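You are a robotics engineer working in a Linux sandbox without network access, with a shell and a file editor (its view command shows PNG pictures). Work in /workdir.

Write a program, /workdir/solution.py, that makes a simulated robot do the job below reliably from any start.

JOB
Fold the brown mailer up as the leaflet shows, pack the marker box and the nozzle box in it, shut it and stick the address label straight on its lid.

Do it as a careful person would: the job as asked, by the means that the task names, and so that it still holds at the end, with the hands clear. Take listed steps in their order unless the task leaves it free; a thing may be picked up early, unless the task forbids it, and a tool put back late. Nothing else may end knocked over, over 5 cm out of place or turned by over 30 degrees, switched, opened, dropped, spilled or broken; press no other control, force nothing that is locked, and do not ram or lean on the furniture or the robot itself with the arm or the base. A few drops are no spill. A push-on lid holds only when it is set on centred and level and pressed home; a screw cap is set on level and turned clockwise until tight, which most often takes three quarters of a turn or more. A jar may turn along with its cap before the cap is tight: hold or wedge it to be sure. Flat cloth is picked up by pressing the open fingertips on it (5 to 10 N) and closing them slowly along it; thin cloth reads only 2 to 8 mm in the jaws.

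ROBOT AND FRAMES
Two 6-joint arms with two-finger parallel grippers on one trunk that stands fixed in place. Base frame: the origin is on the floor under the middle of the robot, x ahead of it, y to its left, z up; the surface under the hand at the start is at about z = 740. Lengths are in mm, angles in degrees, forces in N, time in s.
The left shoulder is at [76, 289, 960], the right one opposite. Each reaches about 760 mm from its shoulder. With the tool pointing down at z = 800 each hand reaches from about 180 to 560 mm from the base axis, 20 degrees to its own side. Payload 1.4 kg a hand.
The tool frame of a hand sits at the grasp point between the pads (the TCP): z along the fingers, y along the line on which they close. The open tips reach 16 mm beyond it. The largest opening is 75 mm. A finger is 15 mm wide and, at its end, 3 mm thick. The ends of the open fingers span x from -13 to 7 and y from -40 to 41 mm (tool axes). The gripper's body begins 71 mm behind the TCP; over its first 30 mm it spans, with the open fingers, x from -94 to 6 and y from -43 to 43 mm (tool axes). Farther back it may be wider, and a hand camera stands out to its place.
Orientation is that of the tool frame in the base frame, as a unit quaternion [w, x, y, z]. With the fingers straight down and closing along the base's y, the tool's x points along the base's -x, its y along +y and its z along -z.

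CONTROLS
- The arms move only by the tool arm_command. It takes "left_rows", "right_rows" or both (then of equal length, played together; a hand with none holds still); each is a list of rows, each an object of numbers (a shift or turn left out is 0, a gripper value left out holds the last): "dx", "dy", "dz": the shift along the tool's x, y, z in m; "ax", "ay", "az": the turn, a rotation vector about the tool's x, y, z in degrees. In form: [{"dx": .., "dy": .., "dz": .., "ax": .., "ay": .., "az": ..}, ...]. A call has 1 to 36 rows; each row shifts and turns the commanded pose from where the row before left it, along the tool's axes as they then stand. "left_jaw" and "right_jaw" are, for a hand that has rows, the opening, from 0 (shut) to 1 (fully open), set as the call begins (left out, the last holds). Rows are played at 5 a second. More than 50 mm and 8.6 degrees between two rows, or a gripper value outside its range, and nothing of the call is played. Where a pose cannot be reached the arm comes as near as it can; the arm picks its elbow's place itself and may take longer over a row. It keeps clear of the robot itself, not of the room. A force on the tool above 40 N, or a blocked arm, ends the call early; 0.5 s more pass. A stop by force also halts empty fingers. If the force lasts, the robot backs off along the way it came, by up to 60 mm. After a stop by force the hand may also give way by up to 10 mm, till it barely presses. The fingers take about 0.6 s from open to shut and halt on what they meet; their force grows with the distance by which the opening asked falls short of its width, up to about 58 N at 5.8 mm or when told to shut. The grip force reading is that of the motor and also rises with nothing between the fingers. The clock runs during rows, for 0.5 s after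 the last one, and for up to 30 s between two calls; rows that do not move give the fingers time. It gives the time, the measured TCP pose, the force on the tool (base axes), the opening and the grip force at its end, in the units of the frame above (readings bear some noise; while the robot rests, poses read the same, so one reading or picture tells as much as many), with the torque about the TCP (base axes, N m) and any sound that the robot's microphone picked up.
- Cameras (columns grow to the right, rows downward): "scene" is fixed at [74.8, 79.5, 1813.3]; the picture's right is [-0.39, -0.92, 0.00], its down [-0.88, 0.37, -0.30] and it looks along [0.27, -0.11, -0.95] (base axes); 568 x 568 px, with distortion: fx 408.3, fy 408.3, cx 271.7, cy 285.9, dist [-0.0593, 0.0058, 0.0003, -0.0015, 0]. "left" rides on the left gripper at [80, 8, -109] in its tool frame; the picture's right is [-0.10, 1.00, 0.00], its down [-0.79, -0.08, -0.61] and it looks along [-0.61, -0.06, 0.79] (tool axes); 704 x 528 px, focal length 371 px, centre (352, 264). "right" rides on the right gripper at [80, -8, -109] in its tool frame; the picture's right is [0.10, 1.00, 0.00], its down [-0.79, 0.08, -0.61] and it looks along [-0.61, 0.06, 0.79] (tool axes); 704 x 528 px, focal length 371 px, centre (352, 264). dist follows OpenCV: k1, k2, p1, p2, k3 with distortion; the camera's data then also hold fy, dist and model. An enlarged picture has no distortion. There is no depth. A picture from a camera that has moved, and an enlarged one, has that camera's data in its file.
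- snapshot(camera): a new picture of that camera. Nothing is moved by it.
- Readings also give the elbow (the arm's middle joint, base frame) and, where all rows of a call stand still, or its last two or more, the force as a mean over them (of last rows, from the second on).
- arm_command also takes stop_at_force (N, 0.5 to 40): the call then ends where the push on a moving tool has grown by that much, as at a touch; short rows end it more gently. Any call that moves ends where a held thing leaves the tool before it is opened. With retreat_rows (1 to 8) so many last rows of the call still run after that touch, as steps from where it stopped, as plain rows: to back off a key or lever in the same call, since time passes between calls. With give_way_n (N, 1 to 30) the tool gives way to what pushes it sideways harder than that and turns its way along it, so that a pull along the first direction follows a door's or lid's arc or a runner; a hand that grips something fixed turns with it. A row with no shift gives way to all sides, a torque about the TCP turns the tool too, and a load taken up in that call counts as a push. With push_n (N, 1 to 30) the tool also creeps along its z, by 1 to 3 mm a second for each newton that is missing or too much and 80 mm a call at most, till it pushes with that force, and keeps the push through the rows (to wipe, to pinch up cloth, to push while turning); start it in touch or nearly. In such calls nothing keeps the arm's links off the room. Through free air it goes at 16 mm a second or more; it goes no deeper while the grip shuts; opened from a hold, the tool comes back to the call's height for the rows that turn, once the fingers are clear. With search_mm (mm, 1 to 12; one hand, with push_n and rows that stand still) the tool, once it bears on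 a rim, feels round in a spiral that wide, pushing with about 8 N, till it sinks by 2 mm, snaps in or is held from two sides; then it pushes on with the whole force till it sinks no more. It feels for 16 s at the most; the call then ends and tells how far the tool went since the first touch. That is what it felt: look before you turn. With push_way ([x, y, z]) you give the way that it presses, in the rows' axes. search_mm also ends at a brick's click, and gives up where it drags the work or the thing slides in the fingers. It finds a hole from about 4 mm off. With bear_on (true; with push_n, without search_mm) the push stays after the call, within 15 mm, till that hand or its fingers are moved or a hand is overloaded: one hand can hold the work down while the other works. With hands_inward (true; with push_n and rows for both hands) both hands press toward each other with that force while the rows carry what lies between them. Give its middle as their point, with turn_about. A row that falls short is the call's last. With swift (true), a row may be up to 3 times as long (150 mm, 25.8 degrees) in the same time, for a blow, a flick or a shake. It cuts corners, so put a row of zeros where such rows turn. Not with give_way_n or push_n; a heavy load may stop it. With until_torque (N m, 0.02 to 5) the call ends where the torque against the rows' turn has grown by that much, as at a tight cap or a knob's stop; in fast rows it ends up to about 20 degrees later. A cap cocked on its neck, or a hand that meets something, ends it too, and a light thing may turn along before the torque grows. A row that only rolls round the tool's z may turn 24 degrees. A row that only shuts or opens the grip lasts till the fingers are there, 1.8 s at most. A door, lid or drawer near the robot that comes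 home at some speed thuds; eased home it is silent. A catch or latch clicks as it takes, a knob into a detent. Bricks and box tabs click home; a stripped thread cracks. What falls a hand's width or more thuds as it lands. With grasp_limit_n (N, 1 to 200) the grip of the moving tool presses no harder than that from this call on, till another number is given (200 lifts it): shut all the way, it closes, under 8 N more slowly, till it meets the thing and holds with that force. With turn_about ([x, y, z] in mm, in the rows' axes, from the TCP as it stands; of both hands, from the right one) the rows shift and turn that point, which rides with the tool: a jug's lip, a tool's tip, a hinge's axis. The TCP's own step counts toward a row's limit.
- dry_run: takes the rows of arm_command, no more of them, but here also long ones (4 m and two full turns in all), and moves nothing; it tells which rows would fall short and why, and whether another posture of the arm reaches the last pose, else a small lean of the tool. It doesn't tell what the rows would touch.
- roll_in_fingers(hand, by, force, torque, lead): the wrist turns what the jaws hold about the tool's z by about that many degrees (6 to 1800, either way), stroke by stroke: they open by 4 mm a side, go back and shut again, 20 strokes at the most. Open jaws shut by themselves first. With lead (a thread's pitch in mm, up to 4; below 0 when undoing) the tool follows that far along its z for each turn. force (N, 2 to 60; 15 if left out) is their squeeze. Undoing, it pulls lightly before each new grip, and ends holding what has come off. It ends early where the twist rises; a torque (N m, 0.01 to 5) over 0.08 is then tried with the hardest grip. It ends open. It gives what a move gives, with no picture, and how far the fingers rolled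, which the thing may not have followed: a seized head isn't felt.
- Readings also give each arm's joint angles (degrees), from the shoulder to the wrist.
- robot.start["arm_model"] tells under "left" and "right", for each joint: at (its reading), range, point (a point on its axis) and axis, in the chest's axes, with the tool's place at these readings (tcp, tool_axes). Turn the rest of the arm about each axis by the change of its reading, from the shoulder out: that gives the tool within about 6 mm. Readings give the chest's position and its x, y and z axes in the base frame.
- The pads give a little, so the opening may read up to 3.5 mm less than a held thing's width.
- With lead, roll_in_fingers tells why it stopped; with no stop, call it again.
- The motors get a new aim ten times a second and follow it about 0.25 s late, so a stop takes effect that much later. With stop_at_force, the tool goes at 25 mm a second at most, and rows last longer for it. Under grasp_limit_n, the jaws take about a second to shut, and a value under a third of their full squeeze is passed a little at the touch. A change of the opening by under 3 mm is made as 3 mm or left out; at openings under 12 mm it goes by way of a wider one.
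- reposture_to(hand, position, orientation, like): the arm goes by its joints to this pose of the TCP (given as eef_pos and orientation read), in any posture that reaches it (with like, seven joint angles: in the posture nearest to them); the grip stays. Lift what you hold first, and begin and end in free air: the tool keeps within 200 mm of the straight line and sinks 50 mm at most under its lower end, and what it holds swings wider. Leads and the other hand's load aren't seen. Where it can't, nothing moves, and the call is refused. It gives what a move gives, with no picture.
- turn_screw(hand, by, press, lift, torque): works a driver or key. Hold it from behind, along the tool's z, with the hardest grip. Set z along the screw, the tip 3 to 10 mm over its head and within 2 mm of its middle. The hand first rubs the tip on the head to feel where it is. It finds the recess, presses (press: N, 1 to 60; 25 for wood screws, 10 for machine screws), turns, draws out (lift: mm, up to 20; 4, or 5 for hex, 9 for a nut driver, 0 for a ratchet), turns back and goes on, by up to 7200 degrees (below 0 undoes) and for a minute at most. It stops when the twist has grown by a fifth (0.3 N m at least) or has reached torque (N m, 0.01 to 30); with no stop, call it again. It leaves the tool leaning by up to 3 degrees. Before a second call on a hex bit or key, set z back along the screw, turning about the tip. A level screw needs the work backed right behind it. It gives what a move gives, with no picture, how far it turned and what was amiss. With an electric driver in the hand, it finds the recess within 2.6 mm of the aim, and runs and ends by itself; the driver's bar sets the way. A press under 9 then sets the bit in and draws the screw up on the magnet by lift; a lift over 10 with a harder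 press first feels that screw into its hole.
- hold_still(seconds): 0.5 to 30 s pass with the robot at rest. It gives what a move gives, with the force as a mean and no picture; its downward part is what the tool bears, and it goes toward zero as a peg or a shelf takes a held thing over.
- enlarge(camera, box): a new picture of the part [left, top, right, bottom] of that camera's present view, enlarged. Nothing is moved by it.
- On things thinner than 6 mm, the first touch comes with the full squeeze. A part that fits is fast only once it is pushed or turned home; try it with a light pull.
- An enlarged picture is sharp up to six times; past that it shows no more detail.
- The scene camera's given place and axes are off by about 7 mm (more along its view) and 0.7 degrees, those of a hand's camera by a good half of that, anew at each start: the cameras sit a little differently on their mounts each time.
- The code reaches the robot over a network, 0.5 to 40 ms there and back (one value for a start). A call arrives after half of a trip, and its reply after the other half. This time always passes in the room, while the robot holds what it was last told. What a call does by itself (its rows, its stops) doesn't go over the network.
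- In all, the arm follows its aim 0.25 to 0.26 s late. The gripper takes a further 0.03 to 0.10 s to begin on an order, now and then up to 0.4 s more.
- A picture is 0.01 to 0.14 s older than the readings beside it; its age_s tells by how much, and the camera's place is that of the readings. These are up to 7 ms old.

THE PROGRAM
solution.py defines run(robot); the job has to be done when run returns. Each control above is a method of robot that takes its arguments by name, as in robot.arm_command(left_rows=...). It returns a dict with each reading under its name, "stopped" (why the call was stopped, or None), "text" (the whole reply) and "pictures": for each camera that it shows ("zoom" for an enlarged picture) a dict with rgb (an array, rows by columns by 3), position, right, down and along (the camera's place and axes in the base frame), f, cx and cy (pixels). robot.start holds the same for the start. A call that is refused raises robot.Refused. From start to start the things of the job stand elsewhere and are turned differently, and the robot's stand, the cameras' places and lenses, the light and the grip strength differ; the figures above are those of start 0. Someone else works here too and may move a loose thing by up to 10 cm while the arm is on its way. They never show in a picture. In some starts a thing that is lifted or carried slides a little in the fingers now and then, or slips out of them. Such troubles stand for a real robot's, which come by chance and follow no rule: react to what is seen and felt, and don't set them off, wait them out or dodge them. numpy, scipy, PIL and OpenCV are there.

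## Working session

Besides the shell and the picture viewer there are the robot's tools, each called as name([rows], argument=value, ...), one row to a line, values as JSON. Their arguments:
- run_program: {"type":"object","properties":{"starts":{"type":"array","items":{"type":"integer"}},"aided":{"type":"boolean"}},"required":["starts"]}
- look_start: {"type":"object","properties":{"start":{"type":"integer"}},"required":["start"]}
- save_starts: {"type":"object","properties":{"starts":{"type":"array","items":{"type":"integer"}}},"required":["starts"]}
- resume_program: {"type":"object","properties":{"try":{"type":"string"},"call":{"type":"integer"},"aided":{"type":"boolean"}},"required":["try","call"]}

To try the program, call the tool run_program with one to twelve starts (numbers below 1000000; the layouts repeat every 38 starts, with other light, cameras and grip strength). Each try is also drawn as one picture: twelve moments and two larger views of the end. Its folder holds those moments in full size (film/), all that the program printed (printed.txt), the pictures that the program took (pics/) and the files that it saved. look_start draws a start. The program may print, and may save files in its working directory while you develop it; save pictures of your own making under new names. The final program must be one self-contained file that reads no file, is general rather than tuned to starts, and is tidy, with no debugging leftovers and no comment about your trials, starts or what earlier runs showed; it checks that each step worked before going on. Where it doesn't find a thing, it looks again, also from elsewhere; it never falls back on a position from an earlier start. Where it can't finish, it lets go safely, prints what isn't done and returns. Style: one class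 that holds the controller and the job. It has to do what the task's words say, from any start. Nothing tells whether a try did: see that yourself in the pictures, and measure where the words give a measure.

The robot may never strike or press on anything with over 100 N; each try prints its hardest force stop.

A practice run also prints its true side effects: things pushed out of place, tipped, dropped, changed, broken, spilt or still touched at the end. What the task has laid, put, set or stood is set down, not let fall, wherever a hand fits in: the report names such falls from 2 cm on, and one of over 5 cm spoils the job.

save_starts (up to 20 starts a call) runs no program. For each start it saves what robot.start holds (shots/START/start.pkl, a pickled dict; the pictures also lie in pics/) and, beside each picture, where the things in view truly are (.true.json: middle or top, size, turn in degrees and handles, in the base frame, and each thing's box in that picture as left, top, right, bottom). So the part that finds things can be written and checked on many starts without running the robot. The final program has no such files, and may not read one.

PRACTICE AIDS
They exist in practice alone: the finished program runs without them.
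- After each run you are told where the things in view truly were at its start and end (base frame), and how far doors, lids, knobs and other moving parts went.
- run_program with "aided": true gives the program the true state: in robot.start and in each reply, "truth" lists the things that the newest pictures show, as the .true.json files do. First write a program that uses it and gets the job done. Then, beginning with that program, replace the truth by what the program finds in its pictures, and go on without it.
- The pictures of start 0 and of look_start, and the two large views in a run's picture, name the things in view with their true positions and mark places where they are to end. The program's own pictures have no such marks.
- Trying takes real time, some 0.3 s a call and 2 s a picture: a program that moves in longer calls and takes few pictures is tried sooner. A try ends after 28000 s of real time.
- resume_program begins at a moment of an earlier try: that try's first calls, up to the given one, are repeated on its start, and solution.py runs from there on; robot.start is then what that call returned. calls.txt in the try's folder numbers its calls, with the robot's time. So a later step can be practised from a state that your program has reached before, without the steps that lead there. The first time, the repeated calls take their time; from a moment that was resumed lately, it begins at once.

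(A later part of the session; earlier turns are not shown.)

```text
truly, at the start (base frame, mm): brown mailer middle [370.0, -145.0, 741.0], turned -105.0 degrees; marker box middle [306.0, 312.0, 758.0], turned -76.0 degrees; brown mailer inside top [374.0, -146.0, 743.0], turned -105.0 degrees; nozzle box middle [327.0, 231.0, 758.0], turned -76.0 degrees; address label middle [440.0, -448.0, 815.0], turned -90.0 degrees; brown mailer left front ear middle [314.0, -11.0, 741.0], turned to -0.0 degrees (shut 90.0, open 0.0); brown mailer left wall top middle [411.0, 11.0, 741.0], turned to 0.0 degrees (shut 90.0, open 0.0); brown mailer left inner wall middle [420.0, 46.0, 741.0], turned to 0.0 degrees (shut 90.0, open 0.0); brown mailer left outer wall middle [402.0, -23.0, 741.0], turned to -0.0 degrees (shut 90.0, open 0.0); brown mailer front wall middle [284.0, -122.0, 741.0], turned to 0.0 degrees (shut 90.0, open 0.0); brown mailer right front ear middle [256.0, -234.0, 741.0], turned to -0.0 degrees (shut 90.0, open 0.0); brown mailer right outer wall middle [338.0, -267.0, 741.0], turned to -0.0 degrees (shut 90.0, open 0.0); web order board middle [307.0, 269.0, 744.0], turned -76.0 degrees; brown mailer right wall top middle [328.0, -302.0, 741.0], turned to 0.0 degrees (shut 90.0, open 0.0); brown mailer right inner wall middle [319.0, -336.0, 741.0], turned to 0.0 degrees (shut 90.0, open 0.0); brown mailer left back ear middle [484.0, -56.0, 741.0], turned to 0.0 degrees (shut 90.0, open 0.0)
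truly, at the end (base frame, mm): brown mailer middle [385.0, -31.0, 741.0], turned -82.0 degrees; address label middle [387.0, -56.0, 806.0], turned -82.0 degrees; label feeder middle [481.0, -448.0, 777.0], turned -90.0 degrees; brown mailer right wall top middle [398.0, -120.0, 806.0], turned to 93.0 degrees (shut 90.0, open 0.0); brown mailer right front ear middle [367.0, -125.0, 773.0], turned to 89.5 degrees (shut 90.0, open 0.0); brown mailer right outer wall middle [399.0, -123.0, 774.0], turned to 89.6 degrees (shut 90.0, open 0.0); brown mailer right inner wall middle [398.0, -116.0, 774.0], turned to 86.3 degrees (shut 90.0, open 0.0); brown mailer right lid wing middle [398.0, -112.0, 780.0], turned to 89.8 degrees (shut 90.0, open 0.0); web order board middle [307.0, 269.0, 744.0], turned -76.0 degrees; brown mailer front wall middle [329.0, -39.0, 774.0], turned to 89.3 degrees (shut 90.0, open 0.0); brown mailer tuck flap middle [332.0, -39.0, 773.0], turned to 88.3 degrees (shut 90.0, open 0.0); brown mailer lid middle [386.0, -31.0, 804.0], turned to 91.3 degrees (shut 90.0, open 0.0); brown mailer back wall middle [441.0, -23.0, 774.0], turned to 91.1 degrees (shut 90.0, open 0.0)
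truly, parts that move: brown mailer left front ear turns from 90 (shut) to 0 (open) degrees: -0 at the start, -7.3 to 149.6 on the way, 89.5 at the end; brown mailer left wall top turns from 90 (shut) to 0 (open) degrees: 0 at the start, -0.7 to 94.1 on the way, 91.3 at the end; brown mailer left inner wall turns from 90 (shut) to 0 (open) degrees: 0 at the start, 0 to 111 on the way, 88.1 at the end; brown mailer left outer wall turns from 90 (shut) to 0 (open) degrees: -0 at the start, -0.7 to 90.4 on the way, 89.6 at the end; brown mailer front wall turns from 90 (shut) to 0 (open) degrees: 0 at the start, 0 to 138.5 on the way, 89.3 at the end; brown mailer right front ear turns from 90 (shut) to 0 (open) degrees: -0 at the start, -7.3 to 150 on the way, 89.5 at the end; brown mailer right outer wall turns from 90 (shut) to 0 (open) degrees: -0 at the start, -1.1 to 90.4 on the way, 89.6 at the end; brown mailer right wall top turns from 90 (shut) to 0 (open) degrees: 0 at the start, -0.7 to 99.1 on the way, 93 at the end
The mailer is folded, packed, shut and labelled.

start 259: the program ran to its end; ended at 1473 s after 756 calls; force stops 0; side effects: none; picture: runs/089_start259/film.png
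truly, at the start (base frame, mm): brown mailer middle [325.0, -120.0, 741.0], turned -73.0 degrees; marker box middle [348.0, 263.0, 758.0], turned 176.0 degrees; brown mailer inside top [328.0, -119.0, 743.0], turned -73.0 degrees; nozzle box middle [264.0, 269.0, 758.0], turned 176.0 degrees; address label middle [338.0, -429.0, 815.0], turned -103.0 degrees; brown mailer right outer wall middle [362.0, -241.0, 741.0], turned to -0.0 degrees (shut 90.0, open 0.0); brown mailer left inner wall middle [267.0, 68.0, 741.0], turned to 0.0 degrees (shut 90.0, open 0.0); brown mailer left wall top middle [277.0, 34.0, 741.0], turned to 0.0 degrees (shut 90.0, open 0.0); brown mailer right wall top middle [372.0, -275.0, 741.0], turned to 0.0 degrees (shut 90.0, open 0.0); brown mailer right back ear middle [442.0, -205.0, 741.0], turned to 0.0 degrees (shut 90.0, open 0.0); brown mailer right front ear middle [275.0, -256.0, 741.0], turned to -0.0 degrees (shut 90.0, open 0.0); brown mailer back wall middle [410.0, -94.0, 741.0], turned to -0.0 degrees (shut 90.0, open 0.0); brown mailer front wall middle [240.0, -147.0, 741.0], turned to 0.0 degrees (shut 90.0, open 0.0); brown mailer left outer wall middle [287.0, 0.0, 741.0], turned to -0.0 degrees (shut 90.0, open 0.0); brown mailer left back ear middle [374.0, 15.0, 741.0], turned to 0.0 degrees (shut 90.0, open 0.0); brown mailer right inner wall middle [383.0, -309.0, 741.0], turned to 0.0 degrees (shut 90.0, open 0.0)
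truly, at the end (base frame, mm): brown mailer middle [371.0, -34.0, 741.0], turned -85.0 degrees; address label middle [379.0, -60.0, 806.0], turned -85.0 degrees; label feeder middle [378.0, -438.0, 777.0], turned -103.0 degrees; brown mailer right wall top middle [380.0, -124.0, 806.0], turned to 92.5 degrees (shut 90.0, open 0.0); brown mailer right outer wall middle [380.0, -128.0, 774.0], turned to 89.6 degrees (shut 90.0, open 0.0); brown mailer right inner wall middle [379.0, -120.0, 774.0], turned to 86.9 degrees (shut 90.0, open 0.0); brown mailer right lid wing middle [380.0, -116.0, 780.0], turned to 90.9 degrees (shut 90.0, open 0.0); web order board middle [307.0, 276.0, 744.0], turned 176.0 degrees; brown mailer front wall middle [315.0, -40.0, 774.0], turned to 89.3 degrees (shut 90.0, open 0.0); brown mailer lid middle [371.0, -34.0, 804.0], turned to 91.3 degrees (shut 90.0, open 0.0); brown mailer tuck flap middle [318.0, -39.0, 773.0], turned to 88.3 degrees (shut 90.0, open 0.0); brown mailer back wall middle [427.0, -29.0, 774.0], turned to 91.1 degrees (shut 90.0, open 0.0)
truly, parts that move: brown mailer right outer wall turns from 90 (shut) to 0 (open) degrees: -0 at the start, -0.1 to 90.4 on the way, 89.6 at the end; brown mailer left inner wall turns from 90 (shut) to 0 (open) degrees: 0 at the start, 0 to 110 on the way, 88 at the end; brown mailer left wall top turns from 90 (shut) to 0 (open) degrees: 0 at the start, -0.6 to 94.1 on the way, 91.3 at the end; brown mailer right wall top turns from 90 (shut) to 0 (open) degrees: 0 at the start, 0 to 98.6 on the way, 92.5 at the end; brown mailer right back ear turns from 90 (shut) to 0 (open) degrees: 0 at the start, 0 to 151 on the way, 89.5 at the end; brown mailer right front ear turns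 from 90 (shut) to 0 (open) degrees: -0 at the start, -8.6 to 149.6 on the way, 89.5 at the end; brown mailer back wall turns from 90 (shut) to 0 (open) degrees: -0 at the start, -0.3 to 91.2 on the way, 91.1 at the end; brown mailer front wall turns from 90 (shut) to 0 (open) degrees: 0 at the start, 0 to 139.2 on the way, 89.3 at the end
Trouble while trying to pack the marker box: the marker box has moved.
Trouble while trying to pack the marker box: the marker box is not where it was.
The mailer is folded, packed, shut and labelled.

start 261: the program ran to its end; ended at 1649 s after 977 calls; force stops 0; side effects: none; picture: runs/089_start261/film.png
truly, at the start (base frame, mm): brown mailer middle [430.0, -177.0, 741.0], turned -100.0 degrees; marker box middle [430.0, 357.0, 758.0], turned -109.0 degrees; brown mailer inside top [434.0, -178.0, 743.0], turned -100.0 degrees; nozzle box middle [403.0, 278.0, 758.0], turned -109.0 degrees; address label middle [534.0, -420.0, 815.0], turned -86.0 degrees; brown mailer right front ear middle [324.0, -276.0, 741.0], turned to -0.0 degrees (shut 90.0, open 0.0); brown mailer front wall middle [343.0, -162.0, 741.0], turned to 0.0 degrees (shut 90.0, open 0.0); brown mailer left front ear middle [363.0, -49.0, 741.0], turned to -0.0 degrees (shut 90.0, open 0.0); brown mailer left inner wall middle [463.0, 17.0, 741.0], turned to 0.0 degrees (shut 90.0, open 0.0); brown mailer right outer wall middle [409.0, -301.0, 741.0], turned to -0.0 degrees (shut 90.0, open 0.0); brown mailer left wall top middle [457.0, -17.0, 741.0], turned to 0.0 degrees (shut 90.0, open 0.0); brown mailer right wall top middle [403.0, -337.0, 741.0], turned to 0.0 degrees (shut 90.0, open 0.0); brown mailer left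 outer wall middle [451.0, -53.0, 741.0], turned to -0.0 degrees (shut 90.0, open 0.0); brown mailer right inner wall middle [397.0, -371.0, 741.0], turned to 0.0 degrees (shut 90.0, open 0.0); brown mailer right back ear middle [497.0, -305.0, 741.0], turned to 0.0 degrees (shut 90.0, open 0.0); brown mailer back wall middle [518.0, -192.0, 741.0], turned to -0.0 degrees (shut 90.0, open 0.0)
truly, at the end (base frame, mm): brown mailer middle [386.0, -3.0, 741.0], turned -93.0 degrees; address label middle [387.0, -31.0, 806.0], turned -94.0 degrees; web order board middle [407.0, 321.0, 744.0], turned -109.0 degrees; label feeder middle [574.0, -418.0, 777.0], turned -86.0 degrees; brown mailer right wall top middle [381.0, -93.0, 806.0], turned to 93.3 degrees (shut 90.0, open 0.0); brown mailer right front ear middle [349.0, -91.0, 773.0], turned to 89.5 degrees (shut 90.0, open 0.0); brown mailer right outer wall middle [380.0, -97.0, 774.0], turned to 89.6 degrees (shut 90.0, open 0.0); brown mailer right inner wall middle [381.0, -90.0, 774.0], turned to 86.1 degrees (shut 90.0, open 0.0); brown mailer right lid wing middle [382.0, -85.0, 780.0], turned to 89.5 degrees (shut 90.0, open 0.0); brown mailer left wall top middle [391.0, 87.0, 807.0], turned to 89.7 degrees (shut 90.0, open 0.0); brown mailer left front ear middle [359.0, 89.0, 773.0], turned to 89.5 degrees (shut 90.0, open 0.0); brown mailer left outer wall middle [391.0, 90.0, 774.0], turned to 89.6 degrees (shut 90.0, open 0.0); brown mailer left inner wall middle [391.0, 83.0, 775.0], turned to 89.6 degrees (shut 90.0, open 0.0); brown mailer left lid wing middle [392.0, 79.0, 780.0], turned to 89.1 degrees (shut 90.0, open 0.0); web order leaflet middle [635.0, 252.0, 873.0], turned -112.0 degrees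; brown mailer lid middle [386.0, -3.0, 804.0], turned to 91.3 degrees (shut 90.0, open 0.0)
truly, parts that move: brown mailer right front ear turns from 90 (shut) to 0 (open) degrees: -0 at the start, -5.7 to 149.9 on the way, 89.5 at the end; brown mailer front wall turns from 90 (shut) to 0 (open) degrees: 0 at the start, 0 to 137.7 on the way, 89.3 at the end; brown mailer left front ear turns from 90 (shut) to 0 (open) degrees: -0 at the start, -5.7 to 149.6 on the way, 89.5 at the end; brown mailer left inner wall turns from 90 (shut) to 0 (open) degrees: 0 at the start, 0 to 122.3 on the way, 89.6 at the end; brown mailer right outer wall turns from 90 (shut) to 0 (open) degrees: -0 at the start, -0.6 to 90.4 on the way, 89.6 at the end; brown mailer left wall top turns from 90 (shut) to 0 (open) degrees: 0 at the start, -0.8 to 94 on the way, 89.7 at the end; brown mailer right wall top turns from 90 (shut) to 0 (open) degrees: 0 at the start, -0.7 to 98.2 on the way, 93.3 at the end; brown mailer left outer wall turns from 90 (shut) to 0 (open) degrees: -0 at the start, -1.3 to 90.4 on the way, 89.6 at the end
Trouble while trying to fold the right back ear: the right hand slipped off the right back ear.
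Trouble while trying to prise up the front wall: the left arm was stopped: stopped in row 2 (left hand): the arm was blocked (hand on something outside); the commanded pose is now the measured one.
Trouble while trying to lock the first side wall: the left wall has slipped off the finger.
Trouble while trying to pack the marker box: the marker box has moved.
The mailer is folded, packed, shut and labelled.

start 263: the program ran to its end; ended at 1436 s after 764 calls; force stops 0; side effects: none; picture: runs/089_start263/film.png
truly, at the start (base frame, mm): brown mailer middle [408.0, -31.0, 741.0], turned -90.0 degrees; marker box middle [412.0, 330.0, 758.0], turned 32.0 degrees; brown mailer inside top [412.0, -31.0, 743.0], turned -90.0 degrees; nozzle box middle [483.0, 375.0, 758.0], turned 32.0 degrees; address label middle [463.0, -379.0, 815.0], turned -95.0 degrees; brown mailer right front ear middle [321.0, -147.0, 741.0], turned to -0.0 degrees (shut 90.0, open 0.0); brown mailer front wall middle [319.0, -32.0, 741.0], turned to 0.0 degrees (shut 90.0, open 0.0); brown mailer left inner wall middle [407.0, 166.0, 741.0], turned to 0.0 degrees (shut 90.0, open 0.0); brown mailer right outer wall middle [408.0, -157.0, 741.0], turned to -0.0 degrees (shut 90.0, open 0.0); brown mailer left wall top middle [407.0, 131.0, 741.0], turned to 0.0 degrees (shut 90.0, open 0.0); brown mailer right wall top middle [409.0, -193.0, 741.0], turned to 0.0 degrees (shut 90.0, open 0.0); brown mailer left front ear middle [320.0, 83.0, 741.0], turned to -0.0 degrees (shut 90.0, open 0.0); brown mailer left outer wall middle [407.0, 95.0, 741.0], turned to -0.0 degrees (shut 90.0, open 0.0); brown mailer right inner wall middle [409.0, -228.0, 741.0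], turned to 0.0 degrees (shut 90.0, open 0.0); web order board middle [452.0, 344.0, 744.0], turned 32.0 degrees; brown mailer right back ear middle [496.0, -146.0, 741.0], turned to 0.0 degrees (shut 90.0, open 0.0)
truly, at the end (base frame, mm): brown mailer middle [392.0, -25.0, 741.0], turned -85.0 degrees; address label middle [394.0, -48.0, 806.0], turned -86.0 degrees; label feeder middle [504.0, -382.0, 777.0], turned -95.0 degrees; brown mailer right wall top middle [399.0, -115.0, 806.0], turned to 92.6 degrees (shut 90.0, open 0.0); brown mailer right outer wall middle [399.0, -118.0, 774.0], turned to 89.6 degrees (shut 90.0, open 0.0); brown mailer right inner wall middle [399.0, -111.0, 774.0], turned to 86.7 degrees (shut 90.0, open 0.0); brown mailer right lid wing middle [400.0, -107.0, 780.0], turned to 89.3 degrees (shut 90.0, open 0.0); brown mailer front wall middle [335.0, -30.0, 774.0], turned to 89.2 degrees (shut 90.0, open 0.0); brown mailer tuck flap middle [338.0, -29.0, 773.0], turned to 88.3 degrees (shut 90.0, open 0.0); brown mailer lid middle [392.0, -25.0, 804.0], turned to 91.3 degrees (shut 90.0, open 0.0); web order board middle [452.0, 344.0, 744.0], turned 32.0 degrees; brown mailer back wall middle [447.0, -20.0, 774.0], turned to 91.1 degrees (shut 90.0, open 0.0)
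truly, parts that move: brown mailer right front ear turns from 90 (shut) to 0 (open) degrees: -0 at the start, -4.3 to 149.9 on the way, 89.5 at the end; brown mailer front wall turns from 90 (shut) to 0 (open) degrees: 0 at the start, 0 to 136.9 on the way, 89.2 at the end; brown mailer left inner wall turns from 90 (shut) to 0 (open) degrees: 0 at the start, 0 to 111.2 on the way, 89.7 at the end; brown mailer right outer wall turns from 90 (shut) to 0 (open) degrees: -0 at the start, -0.5 to 90.4 on the way, 89.6 at the end; brown mailer left wall top turns from 90 (shut) to 0 (open) degrees: 0 at the start, -0.6 to 92.8 on the way, 89.7 at the end; brown mailer right wall top turns from 90 (shut) to 0 (open) degrees: 0 at the start, -0.8 to 99.3 on the way, 92.6 at the end; brown mailer left front ear turns from 90 (shut) to 0 (open) degrees: -0 at the start, -4.3 to 150.3 on the way, 89.5 at the end; brown mailer left outer wall turns from 90 (shut) to 0 (open) degrees: -0 at the start, -1.4 to 90.4 on the way, 89.6 at the end
The mailer is folded, packed, shut and labelled.

start 264: the program ran to its end; ended at 1569 s after 867 calls; force stops 0; side effects: none; picture: runs/089_start264/film.png
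truly, at the start (base frame, mm): brown mailer middle [448.0, 85.0, 741.0], turned -124.0 degrees; marker box middle [497.0, 435.0, 758.0], turned -145.0 degrees; brown mailer inside top [451.0, 83.0, 743.0], turned -124.0 degrees; nozzle box middle [428.0, 387.0, 758.0], turned -145.0 degrees; address label middle [457.0, -351.0, 815.0], turned -84.0 degrees; brown mailer right inner wall middle [338.0, -78.0, 741.0], turned to 0.0 degrees (shut 90.0, open 0.0); brown mailer right wall top middle [358.0, -49.0, 741.0], turned to 0.0 degrees (shut 90.0, open 0.0); brown mailer right front ear middle [311.0, 39.0, 741.0], turned to -0.0 degrees (shut 90.0, open 0.0); brown mailer right outer wall middle [378.0, -19.0, 741.0], turned to -0.0 degrees (shut 90.0, open 0.0); brown mailer right back ear middle [456.0, -59.0, 741.0], turned to 0.0 degrees (shut 90.0, open 0.0); brown mailer front wall middle [374.0, 135.0, 741.0], turned to 0.0 degrees (shut 90.0, open 0.0); brown mailer left front ear middle [440.0, 230.0, 741.0], turned to -0.0 degrees (shut 90.0, open 0.0); brown mailer back wall middle [522.0, 36.0, 741.0], turned to -0.0 degrees (shut 90.0, open 0.0); brown mailer right lid wing middle [535.0, -101.0, 741.0], turned to 0.0 degrees (shut 90.0, open 0.0); brown mailer left outer wall middle [518.0, 190.0, 741.0], turned to -0.0 degrees (shut 90.0, open 0.0); web order board middle [456.0, 419.0, 744.0], turned -145.0 degrees
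truly, at the end (base frame, mm): brown mailer middle [378.0, 6.0, 741.0], turned -94.0 degrees; address label middle [382.0, -17.0, 806.0], turned -94.0 degrees; web order board middle [456.0, 419.0, 744.0], turned -145.0 degrees; label feeder middle [497.0, -347.0, 777.0], turned -84.0 degrees; brown mailer right wall top middle [372.0, -84.0, 806.0], turned to 92.7 degrees (shut 90.0, open 0.0); brown mailer right outer wall middle [372.0, -87.0, 774.0], turned to 89.6 degrees (shut 90.0, open 0.0); brown mailer left wall top middle [384.0, 96.0, 806.0], turned to 91.4 degrees (shut 90.0, open 0.0); brown mailer right inner wall middle [372.0, -80.0, 774.0], turned to 86.7 degrees (shut 90.0, open 0.0); brown mailer left front ear middle [352.0, 98.0, 773.0], turned to 89.5 degrees (shut 90.0, open 0.0); brown mailer right lid wing middle [373.0, -76.0, 780.0], turned to 89.1 degrees (shut 90.0, open 0.0); brown mailer left outer wall middle [384.0, 100.0, 774.0], turned to 89.6 degrees (shut 90.0, open 0.0); brown mailer left inner wall middle [384.0, 92.0, 774.0], turned to 88.0 degrees (shut 90.0, open 0.0); brown mailer left lid wing middle [385.0, 87.0, 780.0], turned to 91.3 degrees (shut 90.0, open 0.0); brown mailer lid middle [378.0, 6.0, 804.0], turned to 91.3 degrees (shut 90.0, open 0.0); brown mailer front wall middle [321.0, 10.0, 774.0], turned to 89.3 degrees (shut 90.0, open 0.0); brown mailer tuck flap middle [324.0, 10.0, 773.0], turned to 88.3 degrees (shut 90.0, open 0.0)
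truly, parts that move: brown mailer right inner wall turns from 90 (shut) to 0 (open) degrees: 0 at the start, -0.1 to 109.4 on the way, 86.7 at the end; brown mailer right wall top turns from 90 (shut) to 0 (open) degrees: 0 at the start, -0.1 to 98.5 on the way, 92.7 at the end; brown mailer right front ear turns from 90 (shut) to 0 (open) degrees: -0 at the start, -6.7 to 150.7 on the way, 89.5 at the end; brown mailer right outer wall turns from 90 (shut) to 0 (open) degrees: -0 at the start, -0.2 to 90.4 on the way, 89.6 at the end; brown mailer right back ear turns from 90 (shut) to 0 (open) degrees: 0 at the start, 0 to 145.6 on the way, 89.5 at the end; brown mailer front wall turns from 90 (shut) to 0 (open) degrees: 0 at the start, 0 to 138.2 on the way, 89.3 at the end; brown mailer left front ear turns from 90 (shut) to 0 (open) degrees: -0 at the start, -6.7 to 150.2 on the way, 89.5 at the end; brown mailer back wall turns from 90 (shut) to 0 (open) degrees: -0 at the start, -0.4 to 91.2 on the way, 91.1 at the end
Trouble while trying to find the things: the pictures of the blank do not agree.
The mailer is folded, packed, shut and labelled.
```

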